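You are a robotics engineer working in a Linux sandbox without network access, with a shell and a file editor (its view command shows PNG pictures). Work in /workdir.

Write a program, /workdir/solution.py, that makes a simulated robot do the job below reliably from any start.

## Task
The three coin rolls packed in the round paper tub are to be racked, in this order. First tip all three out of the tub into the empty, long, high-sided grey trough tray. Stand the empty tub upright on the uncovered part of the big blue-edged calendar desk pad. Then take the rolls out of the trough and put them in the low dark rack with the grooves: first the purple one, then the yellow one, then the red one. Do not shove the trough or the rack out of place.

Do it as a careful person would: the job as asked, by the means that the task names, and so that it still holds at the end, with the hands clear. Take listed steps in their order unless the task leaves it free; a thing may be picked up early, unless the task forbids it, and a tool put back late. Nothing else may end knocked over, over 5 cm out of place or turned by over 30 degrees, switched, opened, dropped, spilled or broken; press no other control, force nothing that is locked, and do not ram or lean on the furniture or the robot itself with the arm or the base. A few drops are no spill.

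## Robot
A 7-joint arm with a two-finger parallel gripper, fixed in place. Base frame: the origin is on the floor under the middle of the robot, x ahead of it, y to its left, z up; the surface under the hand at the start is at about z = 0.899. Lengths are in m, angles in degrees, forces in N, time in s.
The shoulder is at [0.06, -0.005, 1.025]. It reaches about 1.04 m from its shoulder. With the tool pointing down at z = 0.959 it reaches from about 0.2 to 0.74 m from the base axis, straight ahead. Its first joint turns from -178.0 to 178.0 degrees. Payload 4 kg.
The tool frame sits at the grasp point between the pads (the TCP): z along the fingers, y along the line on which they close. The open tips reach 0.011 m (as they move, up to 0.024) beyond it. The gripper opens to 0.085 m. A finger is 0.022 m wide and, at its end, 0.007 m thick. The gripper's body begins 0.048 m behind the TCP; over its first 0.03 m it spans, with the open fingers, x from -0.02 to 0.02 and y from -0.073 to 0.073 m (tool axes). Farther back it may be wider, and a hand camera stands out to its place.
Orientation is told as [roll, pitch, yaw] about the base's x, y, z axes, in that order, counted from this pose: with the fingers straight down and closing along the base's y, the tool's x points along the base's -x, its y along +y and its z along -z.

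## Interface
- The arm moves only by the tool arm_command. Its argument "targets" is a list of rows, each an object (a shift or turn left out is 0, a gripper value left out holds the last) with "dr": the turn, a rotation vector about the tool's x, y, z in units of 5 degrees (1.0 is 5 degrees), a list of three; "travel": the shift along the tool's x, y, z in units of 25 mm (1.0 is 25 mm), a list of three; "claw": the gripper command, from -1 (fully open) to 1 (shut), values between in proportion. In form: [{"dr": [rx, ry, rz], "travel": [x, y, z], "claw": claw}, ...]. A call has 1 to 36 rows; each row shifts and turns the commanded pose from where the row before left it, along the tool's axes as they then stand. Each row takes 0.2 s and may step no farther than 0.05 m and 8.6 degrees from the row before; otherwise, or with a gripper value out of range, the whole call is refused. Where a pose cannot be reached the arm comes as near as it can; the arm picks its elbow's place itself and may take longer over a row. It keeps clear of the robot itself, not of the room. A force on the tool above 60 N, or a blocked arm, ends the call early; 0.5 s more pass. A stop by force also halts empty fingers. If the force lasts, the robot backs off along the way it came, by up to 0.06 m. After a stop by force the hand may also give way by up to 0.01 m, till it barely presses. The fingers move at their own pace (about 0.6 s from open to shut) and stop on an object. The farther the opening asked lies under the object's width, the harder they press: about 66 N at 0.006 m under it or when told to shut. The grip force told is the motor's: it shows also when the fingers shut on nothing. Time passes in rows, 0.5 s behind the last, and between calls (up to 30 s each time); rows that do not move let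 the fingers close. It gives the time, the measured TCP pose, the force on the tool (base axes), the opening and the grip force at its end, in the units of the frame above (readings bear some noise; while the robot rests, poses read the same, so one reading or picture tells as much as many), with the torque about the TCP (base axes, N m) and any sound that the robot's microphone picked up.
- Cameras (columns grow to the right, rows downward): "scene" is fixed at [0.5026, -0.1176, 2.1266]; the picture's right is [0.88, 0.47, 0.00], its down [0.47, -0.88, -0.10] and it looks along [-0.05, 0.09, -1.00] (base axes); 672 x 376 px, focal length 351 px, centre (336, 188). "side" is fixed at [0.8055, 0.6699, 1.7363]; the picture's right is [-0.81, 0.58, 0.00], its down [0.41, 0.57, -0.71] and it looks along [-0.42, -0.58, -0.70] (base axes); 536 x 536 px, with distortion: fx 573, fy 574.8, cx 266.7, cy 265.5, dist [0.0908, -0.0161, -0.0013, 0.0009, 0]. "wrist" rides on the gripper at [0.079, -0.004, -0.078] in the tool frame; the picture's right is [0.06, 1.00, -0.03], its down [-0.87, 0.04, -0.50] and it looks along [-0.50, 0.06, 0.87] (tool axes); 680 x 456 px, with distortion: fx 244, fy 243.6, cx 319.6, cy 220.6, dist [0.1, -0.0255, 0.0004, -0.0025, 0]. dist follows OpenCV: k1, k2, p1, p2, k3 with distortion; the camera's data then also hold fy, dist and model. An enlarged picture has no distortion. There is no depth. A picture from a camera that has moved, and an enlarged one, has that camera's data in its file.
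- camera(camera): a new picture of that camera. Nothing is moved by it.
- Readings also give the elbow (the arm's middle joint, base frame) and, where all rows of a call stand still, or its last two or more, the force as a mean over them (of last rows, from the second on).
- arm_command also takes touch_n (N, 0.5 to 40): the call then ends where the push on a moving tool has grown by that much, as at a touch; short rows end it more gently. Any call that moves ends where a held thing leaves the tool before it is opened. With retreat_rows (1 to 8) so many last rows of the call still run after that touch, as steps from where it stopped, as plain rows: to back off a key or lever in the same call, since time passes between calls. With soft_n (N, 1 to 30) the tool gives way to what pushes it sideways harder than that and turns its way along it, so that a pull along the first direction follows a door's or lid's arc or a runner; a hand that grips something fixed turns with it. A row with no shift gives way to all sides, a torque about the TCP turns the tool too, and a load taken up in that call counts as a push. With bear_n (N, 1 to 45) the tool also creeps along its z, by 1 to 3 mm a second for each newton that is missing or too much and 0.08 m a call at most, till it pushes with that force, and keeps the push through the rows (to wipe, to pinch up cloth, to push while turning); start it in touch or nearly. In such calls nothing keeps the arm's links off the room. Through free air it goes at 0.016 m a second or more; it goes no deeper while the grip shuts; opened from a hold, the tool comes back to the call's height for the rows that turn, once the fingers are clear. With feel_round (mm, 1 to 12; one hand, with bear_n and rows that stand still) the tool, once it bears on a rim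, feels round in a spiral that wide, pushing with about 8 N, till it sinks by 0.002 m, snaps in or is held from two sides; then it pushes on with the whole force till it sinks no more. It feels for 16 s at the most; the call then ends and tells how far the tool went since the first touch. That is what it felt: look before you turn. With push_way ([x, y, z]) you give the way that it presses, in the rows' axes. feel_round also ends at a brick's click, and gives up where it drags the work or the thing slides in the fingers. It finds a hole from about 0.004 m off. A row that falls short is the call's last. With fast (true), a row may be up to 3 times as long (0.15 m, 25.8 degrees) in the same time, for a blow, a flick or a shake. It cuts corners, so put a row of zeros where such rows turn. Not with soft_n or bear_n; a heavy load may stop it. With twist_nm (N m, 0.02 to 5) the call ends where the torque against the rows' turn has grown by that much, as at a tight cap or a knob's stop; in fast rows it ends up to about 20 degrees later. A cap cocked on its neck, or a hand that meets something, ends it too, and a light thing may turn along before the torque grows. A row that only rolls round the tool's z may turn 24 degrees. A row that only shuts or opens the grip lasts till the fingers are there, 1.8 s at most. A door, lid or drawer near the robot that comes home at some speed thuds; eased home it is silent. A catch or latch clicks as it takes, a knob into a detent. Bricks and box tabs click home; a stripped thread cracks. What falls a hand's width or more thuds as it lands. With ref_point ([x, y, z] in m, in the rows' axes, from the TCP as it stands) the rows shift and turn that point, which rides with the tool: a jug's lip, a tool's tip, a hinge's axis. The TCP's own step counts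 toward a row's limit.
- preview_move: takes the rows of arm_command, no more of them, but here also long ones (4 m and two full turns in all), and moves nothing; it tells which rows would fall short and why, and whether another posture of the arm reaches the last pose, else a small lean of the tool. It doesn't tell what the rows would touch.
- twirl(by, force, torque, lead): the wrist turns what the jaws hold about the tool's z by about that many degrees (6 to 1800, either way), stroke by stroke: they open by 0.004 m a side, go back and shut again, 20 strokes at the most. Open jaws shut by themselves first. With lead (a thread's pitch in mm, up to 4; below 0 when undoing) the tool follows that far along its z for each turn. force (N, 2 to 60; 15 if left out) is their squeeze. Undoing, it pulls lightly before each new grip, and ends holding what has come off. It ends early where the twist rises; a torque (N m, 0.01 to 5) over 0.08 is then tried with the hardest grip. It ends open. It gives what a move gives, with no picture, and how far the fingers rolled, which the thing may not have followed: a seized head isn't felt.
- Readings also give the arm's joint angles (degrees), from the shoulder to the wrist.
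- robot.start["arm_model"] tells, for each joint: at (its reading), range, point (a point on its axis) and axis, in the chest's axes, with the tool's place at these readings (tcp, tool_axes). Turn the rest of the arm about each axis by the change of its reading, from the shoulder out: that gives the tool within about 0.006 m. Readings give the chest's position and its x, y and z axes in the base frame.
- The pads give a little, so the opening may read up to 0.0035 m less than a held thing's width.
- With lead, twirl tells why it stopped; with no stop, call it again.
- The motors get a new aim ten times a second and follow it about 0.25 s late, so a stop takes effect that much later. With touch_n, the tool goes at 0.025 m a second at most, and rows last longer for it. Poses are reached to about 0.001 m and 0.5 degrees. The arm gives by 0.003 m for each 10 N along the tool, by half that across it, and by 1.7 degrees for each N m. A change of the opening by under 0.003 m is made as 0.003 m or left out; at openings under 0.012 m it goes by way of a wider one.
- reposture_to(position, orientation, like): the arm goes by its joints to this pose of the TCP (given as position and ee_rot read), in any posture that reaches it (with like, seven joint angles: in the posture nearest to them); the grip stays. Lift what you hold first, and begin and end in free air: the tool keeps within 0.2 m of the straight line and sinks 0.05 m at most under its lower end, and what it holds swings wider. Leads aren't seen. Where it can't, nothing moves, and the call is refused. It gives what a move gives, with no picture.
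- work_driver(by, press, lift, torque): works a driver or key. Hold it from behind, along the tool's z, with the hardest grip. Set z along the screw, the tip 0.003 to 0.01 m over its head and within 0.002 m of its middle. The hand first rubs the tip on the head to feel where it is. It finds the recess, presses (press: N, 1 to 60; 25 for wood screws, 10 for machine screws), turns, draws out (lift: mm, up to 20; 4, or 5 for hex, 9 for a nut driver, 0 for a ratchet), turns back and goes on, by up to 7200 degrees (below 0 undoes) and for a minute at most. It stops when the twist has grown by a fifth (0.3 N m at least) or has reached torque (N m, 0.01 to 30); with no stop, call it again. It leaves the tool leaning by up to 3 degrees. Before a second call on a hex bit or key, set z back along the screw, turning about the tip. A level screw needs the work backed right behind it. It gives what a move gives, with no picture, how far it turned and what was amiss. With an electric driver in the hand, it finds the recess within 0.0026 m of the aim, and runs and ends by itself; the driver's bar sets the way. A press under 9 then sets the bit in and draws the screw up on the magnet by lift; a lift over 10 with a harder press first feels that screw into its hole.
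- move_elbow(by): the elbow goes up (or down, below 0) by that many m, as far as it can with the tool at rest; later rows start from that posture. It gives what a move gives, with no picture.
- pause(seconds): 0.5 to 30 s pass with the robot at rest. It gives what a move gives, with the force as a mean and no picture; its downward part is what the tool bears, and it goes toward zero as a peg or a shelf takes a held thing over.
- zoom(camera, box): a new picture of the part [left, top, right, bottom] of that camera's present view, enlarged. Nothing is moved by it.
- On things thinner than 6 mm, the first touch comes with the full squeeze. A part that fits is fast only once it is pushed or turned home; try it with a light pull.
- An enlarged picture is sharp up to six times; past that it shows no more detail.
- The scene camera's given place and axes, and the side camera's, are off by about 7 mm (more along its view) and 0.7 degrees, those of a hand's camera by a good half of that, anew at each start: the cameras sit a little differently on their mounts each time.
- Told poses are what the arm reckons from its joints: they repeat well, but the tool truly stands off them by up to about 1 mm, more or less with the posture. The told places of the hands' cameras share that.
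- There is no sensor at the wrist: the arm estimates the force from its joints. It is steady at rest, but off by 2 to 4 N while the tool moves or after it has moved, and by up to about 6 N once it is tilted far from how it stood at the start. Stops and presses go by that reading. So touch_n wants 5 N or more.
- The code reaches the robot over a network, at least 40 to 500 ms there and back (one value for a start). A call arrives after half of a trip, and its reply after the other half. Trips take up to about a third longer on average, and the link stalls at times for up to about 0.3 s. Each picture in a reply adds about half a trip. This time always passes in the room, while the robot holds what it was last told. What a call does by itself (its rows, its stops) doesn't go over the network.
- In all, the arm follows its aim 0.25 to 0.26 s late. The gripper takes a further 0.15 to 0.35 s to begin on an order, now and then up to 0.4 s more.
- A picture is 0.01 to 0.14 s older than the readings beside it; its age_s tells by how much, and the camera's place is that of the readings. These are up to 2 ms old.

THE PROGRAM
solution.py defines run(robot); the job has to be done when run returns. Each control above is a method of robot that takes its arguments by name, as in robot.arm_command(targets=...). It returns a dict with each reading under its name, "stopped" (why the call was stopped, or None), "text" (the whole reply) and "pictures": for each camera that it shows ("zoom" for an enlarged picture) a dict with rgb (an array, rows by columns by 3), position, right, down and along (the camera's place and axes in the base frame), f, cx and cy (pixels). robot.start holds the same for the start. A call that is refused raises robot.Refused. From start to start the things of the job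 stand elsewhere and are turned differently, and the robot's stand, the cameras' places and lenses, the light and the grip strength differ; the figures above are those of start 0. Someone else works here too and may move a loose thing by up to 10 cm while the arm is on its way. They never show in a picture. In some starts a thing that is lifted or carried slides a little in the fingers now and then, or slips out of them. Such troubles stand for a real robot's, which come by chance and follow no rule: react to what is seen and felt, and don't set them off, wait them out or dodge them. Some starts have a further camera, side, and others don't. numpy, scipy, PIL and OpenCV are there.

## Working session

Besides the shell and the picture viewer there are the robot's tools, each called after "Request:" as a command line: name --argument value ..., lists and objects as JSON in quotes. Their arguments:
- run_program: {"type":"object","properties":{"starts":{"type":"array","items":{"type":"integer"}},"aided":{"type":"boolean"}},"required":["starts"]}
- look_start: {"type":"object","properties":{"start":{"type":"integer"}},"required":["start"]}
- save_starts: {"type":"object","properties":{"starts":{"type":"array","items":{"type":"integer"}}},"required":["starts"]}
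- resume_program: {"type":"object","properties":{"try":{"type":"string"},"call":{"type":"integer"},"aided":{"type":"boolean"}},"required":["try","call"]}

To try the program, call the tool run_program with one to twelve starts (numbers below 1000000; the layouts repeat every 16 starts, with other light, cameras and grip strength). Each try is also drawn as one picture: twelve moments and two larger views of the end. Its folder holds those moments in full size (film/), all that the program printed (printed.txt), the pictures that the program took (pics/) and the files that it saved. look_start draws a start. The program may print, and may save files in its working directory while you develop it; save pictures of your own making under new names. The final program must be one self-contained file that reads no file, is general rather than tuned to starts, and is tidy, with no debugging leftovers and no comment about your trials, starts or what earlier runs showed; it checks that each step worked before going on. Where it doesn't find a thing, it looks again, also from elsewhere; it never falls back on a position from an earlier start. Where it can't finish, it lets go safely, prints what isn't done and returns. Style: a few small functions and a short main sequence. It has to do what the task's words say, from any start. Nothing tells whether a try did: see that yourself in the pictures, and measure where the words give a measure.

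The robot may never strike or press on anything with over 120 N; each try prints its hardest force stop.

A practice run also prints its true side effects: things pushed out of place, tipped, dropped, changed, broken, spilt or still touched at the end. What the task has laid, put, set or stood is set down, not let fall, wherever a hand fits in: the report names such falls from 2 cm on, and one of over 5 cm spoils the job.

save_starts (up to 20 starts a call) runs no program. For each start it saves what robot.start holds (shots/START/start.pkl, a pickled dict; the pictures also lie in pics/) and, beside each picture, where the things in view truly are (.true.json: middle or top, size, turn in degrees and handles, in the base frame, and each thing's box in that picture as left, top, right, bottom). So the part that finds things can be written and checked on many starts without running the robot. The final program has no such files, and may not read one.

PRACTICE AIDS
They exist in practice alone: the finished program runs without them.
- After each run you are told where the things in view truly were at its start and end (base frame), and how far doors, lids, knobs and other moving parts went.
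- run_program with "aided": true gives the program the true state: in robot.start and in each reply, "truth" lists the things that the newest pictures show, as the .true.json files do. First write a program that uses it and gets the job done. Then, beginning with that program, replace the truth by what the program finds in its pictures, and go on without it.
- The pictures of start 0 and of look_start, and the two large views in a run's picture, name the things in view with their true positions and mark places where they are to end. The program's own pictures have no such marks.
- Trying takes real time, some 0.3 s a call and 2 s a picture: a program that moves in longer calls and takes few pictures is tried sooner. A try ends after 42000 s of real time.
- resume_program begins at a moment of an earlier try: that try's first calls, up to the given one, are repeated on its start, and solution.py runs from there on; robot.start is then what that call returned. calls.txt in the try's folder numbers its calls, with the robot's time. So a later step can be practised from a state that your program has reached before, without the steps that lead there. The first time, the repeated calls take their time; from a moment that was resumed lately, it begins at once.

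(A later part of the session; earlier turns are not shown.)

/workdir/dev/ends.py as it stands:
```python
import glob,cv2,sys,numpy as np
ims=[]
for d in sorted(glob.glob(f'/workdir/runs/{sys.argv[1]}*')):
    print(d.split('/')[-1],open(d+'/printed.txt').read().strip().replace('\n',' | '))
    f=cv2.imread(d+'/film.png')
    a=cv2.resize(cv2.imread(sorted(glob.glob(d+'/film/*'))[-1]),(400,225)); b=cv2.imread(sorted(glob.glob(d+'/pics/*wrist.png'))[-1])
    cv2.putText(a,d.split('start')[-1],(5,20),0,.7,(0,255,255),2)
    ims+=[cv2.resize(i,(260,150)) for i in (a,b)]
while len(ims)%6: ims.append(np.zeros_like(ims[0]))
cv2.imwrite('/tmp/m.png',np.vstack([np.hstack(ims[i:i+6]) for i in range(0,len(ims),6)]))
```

Request:
run_program --starts '[480000,480001,480002,480003,480004,480005,480006,480007,480008,480009,480010,480011]'

```text
start 480000: the program ran to its end; ended at 272 s after 178 calls; force stops 0; side effects: none; picture: runs/060_start480000/film.png
truly, at the start (base frame, m): paper tub middle [0.472, 0.217, 0.934], turned -92.0 degrees; narrow tray middle [0.402, 0.0, 0.924], turned 16.0 degrees; desk pad top [0.463, 0.399, 0.902], turned -88.0 degrees; two euro coin roll middle [0.488, 0.218, 0.916], turned 94.0 degrees; coin roll tray middle [0.441, -0.396, 0.908], turned 87.0 degrees; one euro coin roll middle [0.456, 0.218, 0.915], turned -88.0 degrees; five cent coin roll middle [0.471, 0.216, 0.933], turned -87.0 degrees; pay out key middle [0.603, 0.169, 0.933], slid to -0.0 (shut 0.0, open 0.002); ok key middle [0.604, 0.117, 0.933], slid to -0.0 (shut 0.0, open 0.002); plus five key middle [0.641, 0.17, 0.933], slid to -0.0 (shut 0.0, open 0.002); player card middle [0.558, 0.021, 0.947], turned -99.0 degrees; plus ten key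 middle [0.642, 0.118, 0.933], slid to -0.0 (shut 0.0, open 0.002); desk pad middle [0.499, 0.575, 0.901], turned -88.0 degrees; mug middle [0.352, 0.66, 0.944], turned 131.0 degrees; player card middle [0.594, 0.015, 0.947], turned -99.0 degrees
truly, at the end (base frame, m): paper tub middle [0.492, 0.426, 0.937], turned -119.0 degrees; narrow tray middle [0.403, -0.001, 0.924], turned 16.0 degrees; desk pad top [0.463, 0.399, 0.902], turned -88.0 degrees; two euro coin roll middle [0.44, -0.378, 0.917], turned -3.0 degrees; coin roll tray middle [0.441, -0.396, 0.908], turned 87.0 degrees; one euro coin roll middle [0.44, -0.414, 0.915], turned 177.0 degrees; five cent coin roll middle [0.444, -0.34, 0.914], turned 177.0 degrees; ten euro banknote middle [0.619, -0.256, 0.904], its own corners [[0.557, -0.293, 0.903], [0.684, -0.285, 0.903], [0.68, -0.218, 0.903], [0.553, -0.226, 0.903]], 100% lying open; plus key middle [0.585, -0.19, 0.919], slid to -0.0 (shut 0.0, open 0.002); minus key middle [0.611, -0.189, 0.919], slid to -0.0 (shut 0.0, open 0.002); equals key middle [0.584, -0.162, 0.919], slid to -0.0 (shut 0.0, open 0.002); receipt pad middle [0.646, -0.556, 0.902], turned -103.0 degrees; three key middle [0.61, -0.161, 0.919], slid to -0.0 (shut 0.0, open 0.002); times key middle [0.637, -0.188, 0.919], slid to -0.0 (shut 0.0, open 0.002); comma key middle [0.583, -0.134, 0.919], slid to -0.0 (shut 0.0, open 0.002); six key middle [0.636, -0.16, 0.919], slid to -0.0 (shut 0.0, open 0.002)
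truly, parts that move: pay out key slides from 0 (shut) to 2 (open) mm: -0 at the start, -0 to -0 on the way, -0 at the end; ok key slides from 0 (shut) to 2 (open) mm: -0 at the start, -0 to -0 on the way, -0 at the end; plus five key slides from 0 (shut) to 2 (open) mm: -0 at the start, -0 to -0 on the way, -0 at the end; plus ten key slides from 0 (shut) to 2 (open) mm: -0 at the start, -0 to -0 on the way, -0 at the end; zero key slides from 0 (shut) to 2 (open) mm: -0 at the start, -0 to -0 on the way, -0 at the end; comma key slides from 0 (shut) to 2 (open) mm: -0 at the start, -0 to -0 on the way, -0 at the end; one key slides from 0 (shut) to 2 (open) mm: -0 at the start, -0 to -0 on the way, -0 at the end; equals key slides from 0 (shut) to 2 (open) mm: -0 at the start, -0 to -0 on the way, -0 at the end

start 480001: the program ran to its end; ended at 297 s after 178 calls; force stops 0; side effects: none; picture: runs/060_start480001/film.png
truly, at the start (base frame, m): paper tub middle [0.531, 0.15, 0.933], turned -77.0 degrees; narrow tray middle [0.468, -0.068, 0.922], turned -7.0 degrees; desk pad top [0.536, 0.336, 0.901], turned -94.0 degrees; two euro coin roll middle [0.545, 0.153, 0.915], turned 103.0 degrees; coin roll tray middle [0.393, -0.59, 0.907], turned 98.0 degrees; one euro coin roll middle [0.518, 0.147, 0.914], turned 103.0 degrees; five cent coin roll middle [0.53, 0.15, 0.933], turned -77.0 degrees; pay out key middle [0.65, 0.092, 0.931], slid to -0.0 (shut 0.0, open 0.002); ok key middle [0.646, 0.041, 0.931], slid to -0.0 (shut 0.0, open 0.002); player card middle [0.601, -0.083, 0.946], turned -88.0 degrees
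truly, at the end (base frame, m): paper tub middle [0.555, 0.342, 0.936], turned -134.0 degrees; narrow tray middle [0.468, -0.068, 0.922], turned -7.0 degrees; desk pad top [0.536, 0.336, 0.901], turned -94.0 degrees; two euro coin roll middle [0.386, -0.53, 0.915], turned 8.0 degrees; coin roll tray middle [0.393, -0.59, 0.907], turned 98.0 degrees; one euro coin roll middle [0.391, -0.578, 0.914], turned 8.0 degrees; five cent coin roll middle [0.382, -0.499, 0.913], turned -173.0 degrees; desk bell middle [0.567, -0.745, 0.923], turned -94.0 degrees; receipt pad middle [0.607, -0.565, 0.901], turned -109.0 degrees; ink pad middle [0.696, -0.765, 0.906], turned -94.0 degrees; rubber stamp middle [0.72, -0.651, 0.937], turned -86.0 degrees; ten euro banknote middle [0.619, -0.332, 0.903], its own corners [[0.554, -0.362, 0.902], [0.681, -0.368, 0.902], [0.685, -0.301, 0.902], [0.558, -0.295, 0.902]], 100% lying open; plus key middle [0.593, -0.262, 0.917], slid to -0.0 (shut 0.0, open 0.002)
truly, parts that move: pay out key slides from 0 (shut) to 2 (open) mm: -0 at the start, -0 to -0 on the way, -0 at the end; ok key slides from 0 (shut) to 2 (open) mm: -0 at the start, -0 to -0 on the way, -0 at the end; plus five key slides from 0 (shut) to 2 (open) mm: -0 at the start, -0 to -0 on the way, -0 at the end; plus ten key slides from 0 (shut) to 2 (open) mm: -0 at the start, -0 to -0 on the way, -0 at the end; zero key slides from 0 (shut) to 2 (open) mm: -0 at the start, -0 to -0 on the way, -0 at the end; comma key slides from 0 (shut) to 2 (open) mm: -0 at the start, -0 to -0 on the way, -0 at the end; one key slides from 0 (shut) to 2 (open) mm: -0 at the start, -0 to -0 on the way, -0 at the end; equals key slides from 0 (shut) to 2 (open) mm: -0 at the start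, -0 to -0 on the way, -0 at the end

start 480002: the program ran to its end; ended at 330 s after 214 calls; force stops 0; side effects: none; picture: runs/060_start480002/film.png
truly, at the start (base frame, m): paper tub middle [0.537, 0.134, 0.925], turned -85.0 degrees; narrow tray middle [0.483, -0.114, 0.914], turned 5.0 degrees; desk pad top [0.545, 0.324, 0.893], turned -89.0 degrees; two euro coin roll middle [0.551, 0.135, 0.907], turned 95.0 degrees; coin roll tray middle [0.496, -0.624, 0.899], turned 108.0 degrees; one euro coin roll middle [0.523, 0.132, 0.906], turned 95.0 degrees; five cent coin roll middle [0.535, 0.133, 0.925], turned -85.0 degrees; player card middle [0.63, -0.094, 0.938], turned -79.0 degrees; equals key middle [0.653, -0.239, 0.909], slid to -0.0 (shut 0.0, open 0.002); comma key middle [0.653, -0.211, 0.909], slid to -0.0 (shut 0.0, open 0.002); plus key middle [0.653, -0.267, 0.909], slid to -0.0 (shut 0.0, open 0.002); zero key middle [0.653, -0.183, 0.909], slid to -0.0 (shut 0.0, open 0.002); three key middle [0.679, -0.239, 0.909], slid to -0.0 (shut 0.0, open 0.002); two key middle [0.679, -0.211, 0.909], slid to -0.0 (shut 0.0, open 0.002); minus key middle [0.679, -0.267, 0.909], slid to -0.0 (shut 0.0, open 0.002); player card middle [0.666, -0.087, 0.938], turned -79.0 degrees
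truly, at the end (base frame, m): paper tub middle [0.584, 0.328, 0.928], turned -133.0 degrees; narrow tray middle [0.483, -0.115, 0.914], turned 5.0 degrees; desk pad top [0.545, 0.324, 0.893], turned -89.0 degrees; two euro coin roll middle [0.476, -0.564, 0.907], turned 18.0 degrees; coin roll tray middle [0.493, -0.618, 0.899], turned 108.0 degrees; one euro coin roll middle [0.463, -0.531, 0.906], turned 19.0 degrees; five cent coin roll middle [0.489, -0.605, 0.905], turned -162.0 degrees; receipt pad middle [0.667, -0.597, 0.893], turned -71.0 degrees; bell button middle [0.67, -0.75, 0.95], slid to -0.0 (shut 0.0, open 0.005); desk bell middle [0.67, -0.75, 0.915], turned -89.0 degrees; ink pad middle [0.799, -0.759, 0.898], turned -89.0 degrees; rubber stamp middle [0.814, -0.644, 0.929], turned -81.0 degrees; ten euro banknote middle [0.686, -0.334, 0.895], its own corners [[0.624, -0.37, 0.894], [0.75, -0.365, 0.894], [0.748, -0.298, 0.894], [0.621, -0.303, 0.894]], 100% lying open; plus key middle [0.653, -0.267, 0.909], slid to -0.0 (shut 0.0, open 0.002)
truly, parts that move: equals key slides from 0 (shut) to 2 (open) mm: -0 at the start, -0 to -0 on the way, -0 at the end; comma key slides from 0 (shut) to 2 (open) mm: -0 at the start, -0 to -0 on the way, -0 at the end; plus key slides from 0 (shut) to 2 (open) mm: -0 at the start, -0 to -0 on the way, -0 at the end; zero key slides from 0 (shut) to 2 (open) mm: -0 at the start, -0 to -0 on the way, -0 at the end; three key slides from 0 (shut) to 2 (open) mm: -0 at the start, -0 to -0 on the way, -0 at the end; two key slides from 0 (shut) to 2 (open) mm: -0 at the start, -0 to -0 on the way, -0 at the end; minus key slides from 0 (shut) to 2 (open) mm: -0 at the start, -0 to -0 on the way, -0 at the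 end; pay out key slides from 0 (shut) to 2 (open) mm: -0 at the start, -0 to -0 on the way, -0 at the end

start 480003: the program ran to its end; ended at 349 s after 230 calls; force stops 0; side effects: none; picture: runs/060_start480003/film.png
truly, at the start (base frame, m): paper tub middle [0.535, 0.14, 0.938], turned -99.0 degrees; narrow tray middle [0.482, -0.081, 0.927], turned -6.0 degrees; desk pad top [0.56, 0.327, 0.906], turned -95.0 degrees; two euro coin roll middle [0.553, 0.137, 0.92], turned 86.0 degrees; coin roll tray middle [0.416, -0.57, 0.912], turned 71.0 degrees; one euro coin roll middle [0.521, 0.142, 0.919], turned 81.0 degrees; five cent coin roll middle [0.535, 0.14, 0.936], turned -95.0 degrees; pay out key middle [0.669, 0.082, 0.936], slid to -0.0 (shut 0.0, open 0.002); ok key middle [0.664, 0.03, 0.936], slid to -0.0 (shut 0.0, open 0.002); plus five key middle [0.707, 0.079, 0.936], slid to -0.0 (shut 0.0, open 0.002); player card middle [0.626, -0.076, 0.951], turned -95.0 degrees; plus ten key middle [0.702, 0.027, 0.936], slid to -0.0 (shut 0.0, open 0.002)
truly, at the end (base frame, m): paper tub middle [0.597, 0.348, 0.941], turned -130.0 degrees; narrow tray middle [0.482, -0.081, 0.927], turned -6.0 degrees; two euro coin roll middle [0.423, -0.548, 0.92], turned -19.0 degrees; coin roll tray middle [0.416, -0.57, 0.912], turned 71.0 degrees; one euro coin roll middle [0.434, -0.516, 0.919], turned -19.0 degrees; five cent coin roll middle [0.407, -0.593, 0.918], turned 161.0 degrees; bell button middle [0.574, -0.754, 0.963], slid to -0.0 (shut 0.0, open 0.005); receipt pad middle [0.622, -0.633, 0.906], turned -83.0 degrees; desk bell middle [0.574, -0.754, 0.928], turned -95.0 degrees; ten euro banknote middle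 [0.633, -0.341, 0.908], its own corners [[0.567, -0.37, 0.907], [0.694, -0.379, 0.907], [0.698, -0.312, 0.907], [0.572, -0.304, 0.907]], 100% lying open; plus key middle [0.607, -0.272, 0.922], slid to -0.0 (shut 0.0, open 0.002); minus key middle [0.633, -0.274, 0.922], slid to -0.0 (shut 0.0, open 0.002); rubber stamp middle [0.728, -0.663, 0.942], turned -87.0 degrees; equals key middle [0.61, -0.244, 0.922], slid to -0.0 (shut 0.0, open 0.002); times key middle [0.659, -0.276, 0.922], slid to -0.0 (shut 0.0, open 0.002); ink pad middle [0.702, -0.776, 0.911], turned -95.0 degrees
truly, parts that move: pay out key slides from 0 (shut) to 2 (open) mm: -0 at the start, -0 to -0 on the way, -0 at the end; ok key slides from 0 (shut) to 2 (open) mm: -0 at the start, -0 to -0 on the way, -0 at the end; plus five key slides from 0 (shut) to 2 (open) mm: -0 at the start, -0 to -0 on the way, -0 at the end; plus ten key slides from 0 (shut) to 2 (open) mm: -0 at the start, -0 to -0 on the way, -0 at the end; zero key slides from 0 (shut) to 2 (open) mm: -0 at the start, -0 to -0 on the way, -0 at the end; comma key slides from 0 (shut) to 2 (open) mm: -0 at the start, -0 to -0 on the way, -0 at the end; one key slides from 0 (shut) to 2 (open) mm: -0 at the start, -0 to -0 on the way, -0 at the end; equals key slides from 0 (shut) to 2 (open) mm: -0 at the start, -0 to -0 on the way, -0 at the end
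What the hand held slipped out at 74 s.

start 480004: the program ran to its end; ended at 277 s after 182 calls; force stops 0; side effects: none; picture: runs/060_start480004/film.png
truly, at the start (base frame, m): paper tub middle [0.503, 0.128, 0.943], turned -79.0 degrees; narrow tray middle [0.47, -0.11, 0.932], turned -2.0 degrees; desk pad top [0.502, 0.314, 0.911], turned -90.0 degrees; two euro coin roll middle [0.516, 0.13, 0.925], turned 101.0 degrees; coin roll tray middle [0.421, -0.557, 0.917], turned -78.0 degrees; one euro coin roll middle [0.49, 0.125, 0.924], turned 101.0 degrees; five cent coin roll middle [0.502, 0.127, 0.943], turned 100.0 degrees; pay out key middle [0.633, 0.08, 0.941], slid to -0.0 (shut 0.0, open 0.002); ok key middle [0.633, 0.028, 0.941], slid to -0.0 (shut 0.0, open 0.002); plus five key middle [0.671, 0.08, 0.941], slid to -0.0 (shut 0.0, open 0.002)
truly, at the end (base frame, m): paper tub middle [0.515, 0.316, 0.946], turned -131.0 degrees; narrow tray middle [0.47, -0.112, 0.932], turned -2.0 degrees; desk pad top [0.502, 0.314, 0.911], turned -90.0 degrees; two euro coin roll middle [0.41, -0.504, 0.925], turned 12.0 degrees; coin roll tray middle [0.422, -0.558, 0.917], turned -78.0 degrees; one euro coin roll middle [0.417, -0.536, 0.924], turned 13.0 degrees; five cent coin roll middle [0.403, -0.466, 0.923], turned 12.0 degrees; receipt pad middle [0.627, -0.545, 0.911], turned -64.0 degrees; bell button middle [0.615, -0.761, 0.968], slid to -0.0 (shut 0.0, open 0.005); desk bell middle [0.615, -0.761, 0.933], turned -90.0 degrees; ten euro banknote middle [0.636, -0.345, 0.913], its own corners [[0.573, -0.38, 0.912], [0.7, -0.377, 0.912], [0.698, -0.31, 0.912], [0.571, -0.313, 0.912]], 100% lying open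; plus key middle [0.604, -0.278, 0.927], slid to -0.0 (shut 0.0, open 0.002); minus key middle [0.63, -0.278, 0.927], slid to -0.0 (shut 0.0, open 0.002); equals key middle [0.604, -0.25, 0.927], slid to -0.0 (shut 0.0, open 0.002); rubber stamp middle [0.76, -0.656, 0.947], turned -82.0 degrees; times key middle [0.656, -0.278, 0.927], slid to -0.0 (shut 0.0, open 0.002)
truly, parts that move: pay out key slides from 0 (shut) to 2 (open) mm: -0 at the start, -0 to -0 on the way, -0 at the end; ok key slides from 0 (shut) to 2 (open) mm: -0 at the start, -0 to -0 on the way, -0 at the end; plus five key slides from 0 (shut) to 2 (open) mm: -0 at the start, -0 to -0 on the way, -0 at the end; plus ten key slides from 0 (shut) to 2 (open) mm: -0 at the start, -0 to -0 on the way, -0 at the end; zero key slides from 0 (shut) to 2 (open) mm: -0 at the start, -0 to -0 on the way, -0 at the end; comma key slides from 0 (shut) to 2 (open) mm: -0 at the start, -0 to -0 on the way, -0 at the end; one key slides from 0 (shut) to 2 (open) mm: -0 at the start, -0 to -0 on the way, -0 at the end; equals key slides from 0 (shut) to 2 (open) mm: -0 at the start, -0 to -0 on the way, -0 at the end

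start 480005: the program ran to its end; ended at 258 s after 178 calls; force stops 0; side effects: none; picture: runs/060_start480005/film.png
truly, at the start (base frame, m): paper tub middle [0.499, 0.175, 0.93], turned -83.0 degrees; narrow tray middle [0.398, -0.088, 0.92], turned -177.0 degrees; desk pad top [0.501, 0.358, 0.898], turned -93.0 degrees; two euro coin roll middle [0.513, 0.173, 0.912], turned 95.0 degrees; coin roll tray middle [0.405, -0.419, 0.904], turned -102.0 degrees; one euro coin roll middle [0.486, 0.173, 0.911], turned 97.0 degrees; five cent coin roll middle [0.495, 0.177, 0.932], turned 90.0 degrees; equals key middle [0.56, -0.201, 0.915], slid to -0.0 (shut 0.0, open 0.002); comma key middle [0.563, -0.173, 0.915], slid to -0.0 (shut 0.0, open 0.002); plus key middle [0.557, -0.229, 0.915], slid to -0.0 (shut 0.0, open 0.002); zero key middle [0.566, -0.145, 0.915], slid to -0.0 (shut 0.0, open 0.002); player card middle [0.594, -0.049, 0.943], turned -93.0 degrees; three key middle [0.586, -0.204, 0.915], slid to -0.0 (shut 0.0, open 0.002); two key middle [0.589, -0.176, 0.915], slid to -0.0 (shut 0.0, open 0.002); minus key middle [0.583, -0.232, 0.915], slid to -0.0 (shut 0.0, open 0.002); one key middle [0.592, -0.148, 0.915], slid to -0.0 (shut 0.0, open 0.002)
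truly, at the end (base frame, m): paper tub middle [0.519, 0.378, 0.933], turned -122.0 degrees; narrow tray middle [0.398, -0.088, 0.92], turned -177.0 degrees; desk pad top [0.501, 0.358, 0.898], turned -93.0 degrees; two euro coin roll middle [0.409, -0.397, 0.913], turned -12.0 degrees; coin roll tray middle [0.405, -0.419, 0.904], turned -102.0 degrees; one euro coin roll middle [0.399, -0.438, 0.911], turned -11.0 degrees; five cent coin roll middle [0.414, -0.371, 0.911], turned -11.0 degrees; plus key middle [0.557, -0.229, 0.915], slid to -0.0 (shut 0.0, open 0.002); ten euro banknote middle [0.6, -0.307, 0.9], its own corners [[0.535, -0.339, 0.9], [0.662, -0.342, 0.9], [0.664, -0.275, 0.9], [0.537, -0.272, 0.9]], 100% lying open; minus key middle [0.583, -0.232, 0.915], slid to -0.0 (shut 0.0, open 0.002); equals key middle [0.56, -0.201, 0.915], slid to -0.0 (shut 0.0, open 0.002); times key middle [0.609, -0.235, 0.915], slid to -0.0 (shut 0.0, open 0.002); three key middle [0.586, -0.204, 0.915], slid to -0.0 (shut 0.0, open 0.002); receipt pad middle [0.593, -0.6, 0.898], turned -139.0 degrees; comma key middle [0.563, -0.173, 0.915], slid to -0.0 (shut 0.0, open 0.002); six key middle [0.612, -0.207, 0.915], slid to -0.0 (shut 0.0, open 0.002)
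truly, parts that move: equals key slides from 0 (shut) to 2 (open) mm: -0 at the start, -0 to -0 on the way, -0 at the end; comma key slides from 0 (shut) to 2 (open) mm: -0 at the start, -0 to -0 on the way, -0 at the end; plus key slides from 0 (shut) to 2 (open) mm: -0 at the start, -0 to -0 on the way, -0 at the end; zero key slides from 0 (shut) to 2 (open) mm: -0 at the start, -0 to -0 on the way, -0 at the end; three key slides from 0 (shut) to 2 (open) mm: -0 at the start, -0 to -0 on the way, -0 at the end; two key slides from 0 (shut) to 2 (open) mm: -0 at the start, -0 to -0 on the way, -0 at the end; minus key slides from 0 (shut) to 2 (open) mm: -0 at the start, -0 to -0 on the way, -0 at the end; one key slides from 0 (shut) to 2 (open) mm: -0 at the start, -0 to -0 on the way, -0 at the end

start 480006: the program ran to its end; ended at 266 s after 178 calls; force stops 0; side effects: none; picture: runs/060_start480006/film.png
truly, at the start (base frame, m): paper tub middle [0.524, 0.119, 0.935], turned -86.0 degrees; narrow tray middle [0.345, -0.193, 0.925], turned -16.0 degrees; desk pad top [0.54, 0.303, 0.903], turned -97.0 degrees; two euro coin roll middle [0.538, 0.12, 0.917], turned 94.0 degrees; coin roll tray middle [0.382, -0.561, 0.909], turned 98.0 degrees; one euro coin roll middle [0.51, 0.118, 0.916], turned 94.0 degrees; five cent coin roll middle [0.522, 0.119, 0.935], turned -86.0 degrees; equals key middle [0.556, -0.266, 0.92], slid to -0.0 (shut 0.0, open 0.002); comma key middle [0.558, -0.238, 0.92], slid to -0.0 (shut 0.0, open 0.002); plus key middle [0.553, -0.294, 0.92], slid to -0.0 (shut 0.0, open 0.002); zero key middle [0.561, -0.21, 0.92], slid to -0.0 (shut 0.0, open 0.002); three key middle [0.582, -0.268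, 0.92], slid to -0.0 (shut 0.0, open 0.002); two key middle [0.584, -0.241, 0.92], slid to -0.0 (shut 0.0, open 0.002); minus key middle [0.579, -0.296, 0.92], slid to -0.0 (shut 0.0, open 0.002); one key middle [0.587, -0.213, 0.92], slid to -0.0 (shut 0.0, open 0.002); player card middle [0.605, -0.11, 0.948], turned -97.0 degrees
truly, at the end (base frame, m): paper tub middle [0.559, 0.321, 0.938], turned -133.0 degrees; narrow tray middle [0.346, -0.193, 0.925], turned -16.0 degrees; desk pad top [0.54, 0.303, 0.903], turned -97.0 degrees; two euro coin roll middle [0.38, -0.548, 0.918], turned 8.0 degrees; coin roll tray middle [0.382, -0.562, 0.909], turned 98.0 degrees; one euro coin roll middle [0.375, -0.512, 0.916], turned 8.0 degrees; five cent coin roll middle [0.384, -0.579, 0.916], turned -172.0 degrees; receipt pad middle [0.575, -0.588, 0.903], turned -141.0 degrees; desk bell middle [0.524, -0.778, 0.926], turned -97.0 degrees; ten euro banknote middle [0.594, -0.368, 0.905], its own corners [[0.528, -0.395, 0.905], [0.654, -0.407, 0.905], [0.661, -0.34, 0.905], [0.534, -0.328, 0.905]], 100% lying open; plus key middle [0.553, -0.294, 0.92], slid to -0.0 (shut 0.0, open 0.002); minus key middle [0.579, -0.296, 0.92], slid to -0.0 (shut 0.0, open 0.002); rubber stamp middle [0.681, -0.692, 0.939], turned -89.0 degrees; equals key middle [0.556, -0.266, 0.92], slid to -0.0 (shut 0.0, open 0.002); times key middle [0.605, -0.299, 0.92], slid to -0.0 (shut 0.0, open 0.002); ink pad middle [0.652, -0.804, 0.909], turned -97.0 degrees
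truly, parts that move: equals key slides from 0 (shut) to 2 (open) mm: -0 at the start, -0 to -0 on the way, -0 at the end; comma key slides from 0 (shut) to 2 (open) mm: -0 at the start, -0 to -0 on the way, -0 at the end; plus key slides from 0 (shut) to 2 (open) mm: -0 at the start, -0 to -0 on the way, -0 at the end; zero key slides from 0 (shut) to 2 (open) mm: -0 at the start, -0 to -0 on the way, -0 at the end; three key slides from 0 (shut) to 2 (open) mm: -0 at the start, -0 to -0 on the way, -0 at the end; two key slides from 0 (shut) to 2 (open) mm: -0 at the start, -0 to -0 on the way, -0 at the end; minus key slides from 0 (shut) to 2 (open) mm: -0 at the start, -0 to -0 on the way, -0 at the end; one key slides from 0 (shut) to 2 (open) mm: -0 at the start, -0 to -0 on the way, -0 at the end

start 480007: the program ran to its end; ended at 432 s after 253 calls; force stops 0; side effects: none; picture: runs/060_start480007/film.png
truly, at the start (base frame, m): paper tub middle [0.477, 0.179, 0.929], turned -84.0 degrees; narrow tray middle [0.393, -0.056, 0.919], turned 8.0 degrees; desk pad top [0.452, 0.367, 0.898], turned -83.0 degrees; two euro coin roll middle [0.491, 0.181, 0.911], turned 94.0 degrees; coin roll tray middle [0.511, -0.576, 0.904], turned -85.0 degrees; one euro coin roll middle [0.461, 0.176, 0.91], turned 95.0 degrees; five cent coin roll middle [0.475, 0.179, 0.929], turned -85.0 degrees; plus key middle [0.602, -0.209, 0.914], slid to -0.0 (shut 0.0, open 0.002); equals key middle [0.598, -0.182, 0.914], slid to -0.0 (shut 0.0, open 0.002); comma key middle [0.594, -0.154, 0.914], slid to -0.0 (shut 0.0, open 0.002); minus key middle [0.628, -0.205, 0.914], slid to -0.0 (shut 0.0, open 0.002); zero key middle [0.589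, -0.126, 0.914], slid to -0.0 (shut 0.0, open 0.002); three key middle [0.624, -0.178, 0.914], slid to -0.0 (shut 0.0, open 0.002); two key middle [0.619, -0.15, 0.914], slid to -0.0 (shut 0.0, open 0.002); one key middle [0.615, -0.122, 0.914], slid to -0.0 (shut 0.0, open 0.002); times key middle [0.654, -0.201, 0.914], slid to -0.0 (shut 0.0, open 0.002)
truly, at the end (base frame, m): paper tub middle [0.481, 0.383, 0.932], turned -122.0 degrees; narrow tray middle [0.393, -0.057, 0.919], turned 8.0 degrees; desk pad top [0.452, 0.367, 0.898], turned -83.0 degrees; two euro coin roll middle [0.511, -0.553, 0.912], turned 5.0 degrees; coin roll tray middle [0.511, -0.577, 0.904], turned -85.0 degrees; one euro coin roll middle [0.504, -0.48, 0.911], turned 5.0 degrees; five cent coin roll middle [0.507, -0.527, 0.91], turned -175.0 degrees; desk bell middle [0.688, -0.688, 0.92], turned -83.0 degrees; receipt pad middle [0.696, -0.478, 0.898], turned -113.0 degrees; rubber stamp middle [0.82, -0.567, 0.934], turned -75.0 degrees; ink pad middle [0.818, -0.683, 0.903], turned -83.0 degrees; ten euro banknote middle [0.661, -0.272, 0.899], its own corners [[0.603, -0.314, 0.899], [0.728, -0.296, 0.899], [0.719, -0.23, 0.899], [0.593, -0.248, 0.899]], 100% lying open; plus key middle [0.602, -0.209, 0.914], slid to -0.0 (shut 0.0, open 0.002); minus key middle [0.628, -0.205, 0.914], slid to -0.0 (shut 0.0, open 0.002); equals key middle [0.598, -0.182, 0.914], slid to -0.0 (shut 0.0, open 0.002); times key middle [0.654, -0.201, 0.914], slid to -0.0 (shut 0.0, open 0.002)
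truly, parts that move: plus key slides from 0 (shut) to 2 (open) mm: -0 at the start, -0 to -0 on the way, -0 at the end; equals key slides from 0 (shut) to 2 (open) mm: -0 at the start, -0 to -0 on the way, -0 at the end; comma key slides from 0 (shut) to 2 (open) mm: -0 at the start, -0 to -0 on the way, -0 at the end; minus key slides from 0 (shut) to 2 (open) mm: -0 at the start, -0 to -0 on the way, -0 at the end; zero key slides from 0 (shut) to 2 (open) mm: -0 at the start, -0 to -0 on the way, -0 at the end; three key slides from 0 (shut) to 2 (open) mm: -0 at the start, -0 to -0 on the way, -0 at the end; two key slides from 0 (shut) to 2 (open) mm: -0 at the start, -0 to -0 on the way, -0 at the end; one key slides from 0 (shut) to 2 (open) mm: -0 at the start, -0 to -0 on the way, -0 at the end
What the hand held slipped out at 188 s.
What the hand held slipped out at 230 s.

start 480008: the program ran to its end; ended at 256 s after 179 calls; force stops 0; side effects: none; picture: runs/060_start480008/film.png
truly, at the start (base frame, m): paper tub middle [0.5, 0.171, 0.942], turned -106.0 degrees; narrow tray middle [0.415, -0.054, 0.932], turned -168.0 degrees; desk pad top [0.49, 0.355, 0.91], turned -89.0 degrees; two euro coin roll middle [0.514, 0.168, 0.924], turned 74.0 degrees; coin roll tray middle [0.385, -0.404, 0.916], turned -68.0 degrees; one euro coin roll middle [0.488, 0.175, 0.923], turned 74.0 degrees; five cent coin roll middle [0.499, 0.172, 0.942], turned -106.0 degrees; mug middle [0.383, 0.618, 0.952], turned 130.0 degrees; pay out key middle [0.624, 0.122, 0.941], slid to -0.0 (shut 0.0, open 0.002); desk pad middle [0.528, 0.53, 0.909], turned -89.0 degrees; ok key middle [0.625, 0.07, 0.941], slid to -0.0 (shut 0.0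, open 0.002); plus five key middle [0.662, 0.123, 0.941], slid to -0.0 (shut 0.0, open 0.002); tally sheet middle [0.352, 0.624, 0.911], its own corners [[0.297, 0.696, 0.911], [0.302, 0.548, 0.91], [0.407, 0.552, 0.911], [0.402, 0.699, 0.91]], 100% lying open
truly, at the end (base frame, m): paper tub middle [0.537, 0.396, 0.945], turned -123.0 degrees; narrow tray middle [0.415, -0.06, 0.932], turned -169.0 degrees; desk pad top [0.49, 0.355, 0.91], turned -89.0 degrees; two euro coin roll middle [0.38, -0.392, 0.925], turned 22.0 degrees; coin roll tray middle [0.385, -0.404, 0.916], turned -68.0 degrees; one euro coin roll middle [0.365, -0.358, 0.923], turned 22.0 degrees; five cent coin roll middle [0.392, -0.422, 0.922], turned -158.0 degrees; plus key middle [0.6, -0.236, 0.927], slid to -0.0 (shut 0.0, open 0.002); ten euro banknote middle [0.632, -0.303, 0.912], its own corners [[0.57, -0.339, 0.911], [0.697, -0.334, 0.911], [0.695, -0.267, 0.911], [0.568, -0.272, 0.911]], 100% lying open; equals key middle [0.599, -0.208, 0.927], slid to -0.0 (shut 0.0, open 0.002); minus key middle [0.626, -0.236, 0.927], slid to -0.0 (shut 0.0, open 0.002); comma key middle [0.599, -0.18, 0.927], slid to -0.0 (shut 0.0, open 0.002); receipt pad middle [0.67, -0.533, 0.91], turned -46.0 degrees; three key middle [0.625, -0.208, 0.927], slid to -0.0 (shut 0.0, open 0.002); times key middle [0.652, -0.236, 0.927], slid to -0.0 (shut 0.0, open 0.002); zero key middle [0.599, -0.152, 0.927], slid to -0.0 (shut 0.0, open 0.002)
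truly, parts that move: pay out key slides from 0 (shut) to 2 (open) mm: -0 at the start, -0 to -0 on the way, -0 at the end; ok key slides from 0 (shut) to 2 (open) mm: -0 at the start, -0 to -0 on the way, -0 at the end; plus five key slides from 0 (shut) to 2 (open) mm: -0 at the start, -0 to -0 on the way, -0 at the end; plus ten key slides from 0 (shut) to 2 (open) mm: -0 at the start, -0 to -0 on the way, -0 at the end; zero key slides from 0 (shut) to 2 (open) mm: -0 at the start, -0 to -0 on the way, -0 at the end; comma key slides from 0 (shut) to 2 (open) mm: -0 at the start, -0 to -0 on the way, -0 at the end; one key slides from 0 (shut) to 2 (open) mm: -0 at the start, -0 to -0 on the way, -0 at the end; equals key slides from 0 (shut) to 2 (open) mm: -0 at the start, -0 to -0 on the way, -0 at the end

start 480009: the program ran to its end; ended at 294 s after 180 calls; force stops 0; side effects: none; picture: runs/060_start480009/film.png
truly, at the start (base frame, m): paper tub middle [0.493, 0.175, 0.927], turned -78.0 degrees; narrow tray middle [0.493, -0.052, 0.917], turned 12.0 degrees; desk pad top [0.478, 0.354, 0.895], turned -83.0 degrees; two euro coin roll middle [0.506, 0.178, 0.909], turned 102.0 degrees; coin roll tray middle [0.502, -0.405, 0.901], turned 88.0 degrees; one euro coin roll middle [0.48, 0.172, 0.908], turned 102.0 degrees; five cent coin roll middle [0.491, 0.174, 0.927], turned -78.0 degrees; player card middle [0.641, -0.031, 0.94], turned -83.0 degrees; zero key middle [0.636, -0.129, 0.912], slid to -0.0 (shut 0.0, open 0.002); comma key middle [0.64, -0.157, 0.912], slid to -0.0 (shut 0.0, open 0.002); equals key middle [0.643, -0.184, 0.912], slid to -0.0 (shut 0.0, open 0.002); plus key middle [0.647, -0.212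, 0.912], slid to -0.0 (shut 0.0, open 0.002); one key middle [0.662, -0.126, 0.912], slid to -0.0 (shut 0.0, open 0.002); two key middle [0.665, -0.153, 0.912], slid to -0.0 (shut 0.0, open 0.002); player card middle [0.676, -0.027, 0.94], turned -83.0 degrees
truly, at the end (base frame, m): paper tub middle [0.505, 0.379, 0.93], turned -124.0 degrees; narrow tray middle [0.493, -0.052, 0.917], turned 12.0 degrees; desk pad top [0.478, 0.354, 0.895], turned -83.0 degrees; two euro coin roll middle [0.503, -0.384, 0.91], turned -2.0 degrees; coin roll tray middle [0.502, -0.405, 0.901], turned 88.0 degrees; one euro coin roll middle [0.503, -0.343, 0.909], turned -1.0 degrees; five cent coin roll middle [0.5, -0.416, 0.908], turned 178.0 degrees; plus key middle [0.647, -0.212, 0.912], slid to -0.0 (shut 0.0, open 0.002); ten euro banknote middle [0.692, -0.284, 0.897], its own corners [[0.634, -0.326, 0.897], [0.759, -0.308, 0.897], [0.75, -0.241, 0.897], [0.624, -0.26, 0.897]], 100% lying open; equals key middle [0.643, -0.184, 0.912], slid to -0.0 (shut 0.0, open 0.002); minus key middle [0.673, -0.209, 0.912], slid to -0.0 (shut 0.0, open 0.002); comma key middle [0.64, -0.157, 0.912], slid to -0.0 (shut 0.0, open 0.002); three key middle [0.669, -0.181, 0.912], slid to -0.0 (shut 0.0, open 0.002); receipt pad middle [0.693, -0.599, 0.895], turned -89.0 degrees; times key middle [0.698, -0.206, 0.912], slid to -0.0 (shut 0.0, open 0.002); two key middle [0.665, -0.153, 0.912], slid to -0.0 (shut 0.0, open 0.002)
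truly, parts that move: zero key slides from 0 (shut) to 2 (open) mm: -0 at the start, -0 to -0 on the way, -0 at the end; comma key slides from 0 (shut) to 2 (open) mm: -0 at the start, -0 to -0 on the way, -0 at the end; equals key slides from 0 (shut) to 2 (open) mm: -0 at the start, -0 to -0 on the way, -0 at the end; plus key slides from 0 (shut) to 2 (open) mm: -0 at the start, -0 to -0 on the way, -0 at the end; one key slides from 0 (shut) to 2 (open) mm: -0 at the start, -0 to -0 on the way, -0 at the end; two key slides from 0 (shut) to 2 (open) mm: -0 at the start, -0 to -0 on the way, -0 at the end; pay out key slides from 0 (shut) to 2 (open) mm: -0 at the start, -0 to -0 on the way, -0 at the end; plus five key slides from 0 (shut) to 2 (open) mm: -0 at the start, -0 to -0 on the way, -0 at the end

start 480010: the program ran to its end; ended at 328 s after 179 calls; force stops 0; side effects: none; picture: runs/060_start480010/film.png
truly, at the start (base frame, m): paper tub middle [0.452, 0.166, 0.943], turned -73.0 degrees; narrow tray middle [0.393, -0.018, 0.933], turned 100.0 degrees; desk pad top [0.446, 0.344, 0.912], turned -85.0 degrees; two euro coin roll middle [0.465, 0.17, 0.925], turned 107.0 degrees; coin roll tray middle [0.486, -0.384, 0.918], turned -81.0 degrees; one euro coin roll middle [0.439, 0.162, 0.924], turned 107.0 degrees; five cent coin roll middle [0.45, 0.166, 0.944], turned 107.0 degrees; pay out key middle [0.599, 0.123, 0.942], slid to -0.0 (shut 0.0, open 0.002); ok key middle [0.604, 0.072, 0.942], slid to -0.0 (shut 0.0, open 0.002); plus five key middle [0.637, 0.127, 0.942], slid to -0.0 (shut 0.0, open 0.002); player card middle [0.598, -0.045, 0.956], turned -85.0 degrees; plus ten key middle [0.642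, 0.075, 0.942], slid to -0.0 (shut 0.0, open 0.002); player card middle [0.634, -0.042, 0.956], turned -85.0 degrees
truly, at the end (base frame, m): paper tub middle [0.476, 0.362, 0.946], turned -128.0 degrees; narrow tray middle [0.394, -0.02, 0.933], turned 100.0 degrees; desk pad top [0.446, 0.344, 0.912], turned -85.0 degrees; two euro coin roll middle [0.485, -0.367, 0.926], turned 10.0 degrees; coin roll tray middle [0.486, -0.384, 0.918], turned -81.0 degrees; one euro coin roll middle [0.489, -0.401, 0.925], turned 9.0 degrees; five cent coin roll middle [0.48, -0.328, 0.924], turned 9.0 degrees; ten euro banknote middle [0.642, -0.299, 0.913], its own corners [[0.583, -0.34, 0.913], [0.709, -0.325, 0.913], [0.701, -0.259, 0.913], [0.575, -0.274, 0.913]], 100% lying open; plus key middle [0.615, -0.232, 0.928], slid to -0.0 (shut 0.0, open 0.002); equals key middle [0.612, -0.204, 0.928], slid to -0.0 (shut 0.0, open 0.002); minus key middle [0.641, -0.229, 0.928], slid to -0.0 (shut 0.0, open 0.002); comma key middle [0.609, -0.177, 0.928], slid to -0.0 (shut 0.0, open 0.002); three key middle [0.638, -0.201, 0.928], slid to -0.0 (shut 0.0, open 0.002); times key middle [0.667, -0.226, 0.928], slid to -0.0 (shut 0.0, open 0.002); two key middle [0.635, -0.174, 0.928], slid to -0.0 (shut 0.0, open 0.002); zero key middle [0.605, -0.149, 0.928], slid to -0.0 (shut 0.0, open 0.002)
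truly, parts that move: pay out key slides from 0 (shut) to 2 (open) mm: -0 at the start, -0 to -0 on the way, -0 at the end; ok key slides from 0 (shut) to 2 (open) mm: -0 at the start, -0 to -0 on the way, -0 at the end; plus five key slides from 0 (shut) to 2 (open) mm: -0 at the start, -0 to -0 on the way, -0 at the end; plus ten key slides from 0 (shut) to 2 (open) mm: -0 at the start, -0 to -0 on the way, -0 at the end; zero key slides from 0 (shut) to 2 (open) mm: -0 at the start, -0 to -0 on the way, -0 at the end; comma key slides from 0 (shut) to 2 (open) mm: -0 at the start, -0 to -0 on the way, -0 at the end; one key slides from 0 (shut) to 2 (open) mm: -0 at the start, -0 to -0 on the way, -0 at the end; plus key slides from 0 (shut) to 2 (open) mm: -0 at the start, -0 to -0 on the way, -0 at the end

start 480011: the program ran to its end; ended at 280 s after 178 calls; force stops 0; side effects: none; picture: runs/060_start480011/film.png
truly, at the start (base frame, m): paper tub middle [0.509, 0.095, 0.942], turned -101.0 degrees; narrow tray middle [0.469, -0.127, 0.932], turned -10.0 degrees; desk pad top [0.526, 0.286, 0.911], turned -95.0 degrees; two euro coin roll middle [0.523, 0.093, 0.925], turned 79.0 degrees; coin roll tray middle [0.368, -0.459, 0.917], turned -51.0 degrees; one euro coin roll middle [0.496, 0.098, 0.923], turned 79.0 degrees; five cent coin roll middle [0.508, 0.096, 0.943], turned -101.0 degrees; pay out key middle [0.639, 0.042, 0.941], slid to -0.0 (shut 0.0, open 0.002); mug middle [0.445, 0.558, 0.953], turned 124.0 degrees; desk pad middle [0.581, 0.457, 0.909], turned -95.0 degrees; ok key middle [0.634, -0.01, 0.941], slid to -0.0 (shut 0.0, open 0.002); plus five key middle [0.677, 0.039, 0.941], slid to -0.0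 (shut 0.0, open 0.002); plus ten key middle [0.672, -0.013, 0.941], slid to -0.0 (shut 0.0, open 0.002)
truly, at the end (base frame, m): paper tub middle [0.542, 0.307, 0.946], turned -138.0 degrees; narrow tray middle [0.469, -0.127, 0.932], turned -10.0 degrees; desk pad top [0.526, 0.286, 0.911], turned -95.0 degrees; two euro coin roll middle [0.357, -0.447, 0.925], turned 39.0 degrees; coin roll tray middle [0.368, -0.459, 0.917], turned -51.0 degrees; one euro coin roll middle [0.383, -0.478, 0.924], turned 39.0 degrees; five cent coin roll middle [0.331, -0.411, 0.923], turned -141.0 degrees; ten euro banknote middle [0.607, -0.382, 0.913], its own corners [[0.542, -0.412, 0.912], [0.668, -0.419, 0.912], [0.672, -0.352, 0.912], [0.545, -0.345, 0.912]], 100% lying open; plus key middle [0.584, -0.304, 0.927], slid to -0.0 (shut 0.0, open 0.002); equals key middle [0.586, -0.276, 0.927], slid to -0.0 (shut 0.0, open 0.002); minus key middle [0.61, -0.306, 0.927], slid to -0.0 (shut 0.0, open 0.002); three key middle [0.612, -0.278, 0.927], slid to -0.0 (shut 0.0, open 0.002); comma key middle [0.588, -0.248, 0.927], slid to -0.0 (shut 0.0, open 0.002); times key middle [0.636, -0.307, 0.927], slid to -0.0 (shut 0.0, open 0.002); receipt pad middle [0.591, -0.609, 0.911], turned -51.0 degrees; two key middle [0.614, -0.25, 0.927], slid to -0.0 (shut 0.0, open 0.002)
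truly, parts that move: pay out key slides from 0 (shut) to 2 (open) mm: -0 at the start, -0 to -0 on the way, -0 at the end; ok key slides from 0 (shut) to 2 (open) mm: -0 at the start, -0 to -0 on the way, -0 at the end; plus five key slides from 0 (shut) to 2 (open) mm: -0 at the start, -0 to -0 on the way, -0 at the end; plus ten key slides from 0 (shut) to 2 (open) mm: -0 at the start, -0 to -0 on the way, -0 at the end; zero key slides from 0 (shut) to 2 (open) mm: -0 at the start, -0 to -0 on the way, -0 at the end; comma key slides from 0 (shut) to 2 (open) mm: -0 at the start, -0 to -0 on the way, -0 at the end; one key slides from 0 (shut) to 2 (open) mm: -0 at the start, -0 to -0 on the way, -0 at the end; equals key slides from 0 (shut) to 2 (open) mm: -0 at the start, -0 to -0 on the way, -0 at the end
```

```bash
cd /workdir && python dev/ends.py 060
```

```text
060_start480000 
060_start480001 
060_start480002 
060_start480003 What the hand held slipped out at 74 s.
060_start480004 
060_start480005 
060_start480006 
060_start480007 What the hand held slipped out at 188 s. | What the hand held slipped out at 230 s.
060_start480008 
060_start480009 
060_start480010 
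060_start480011 
```

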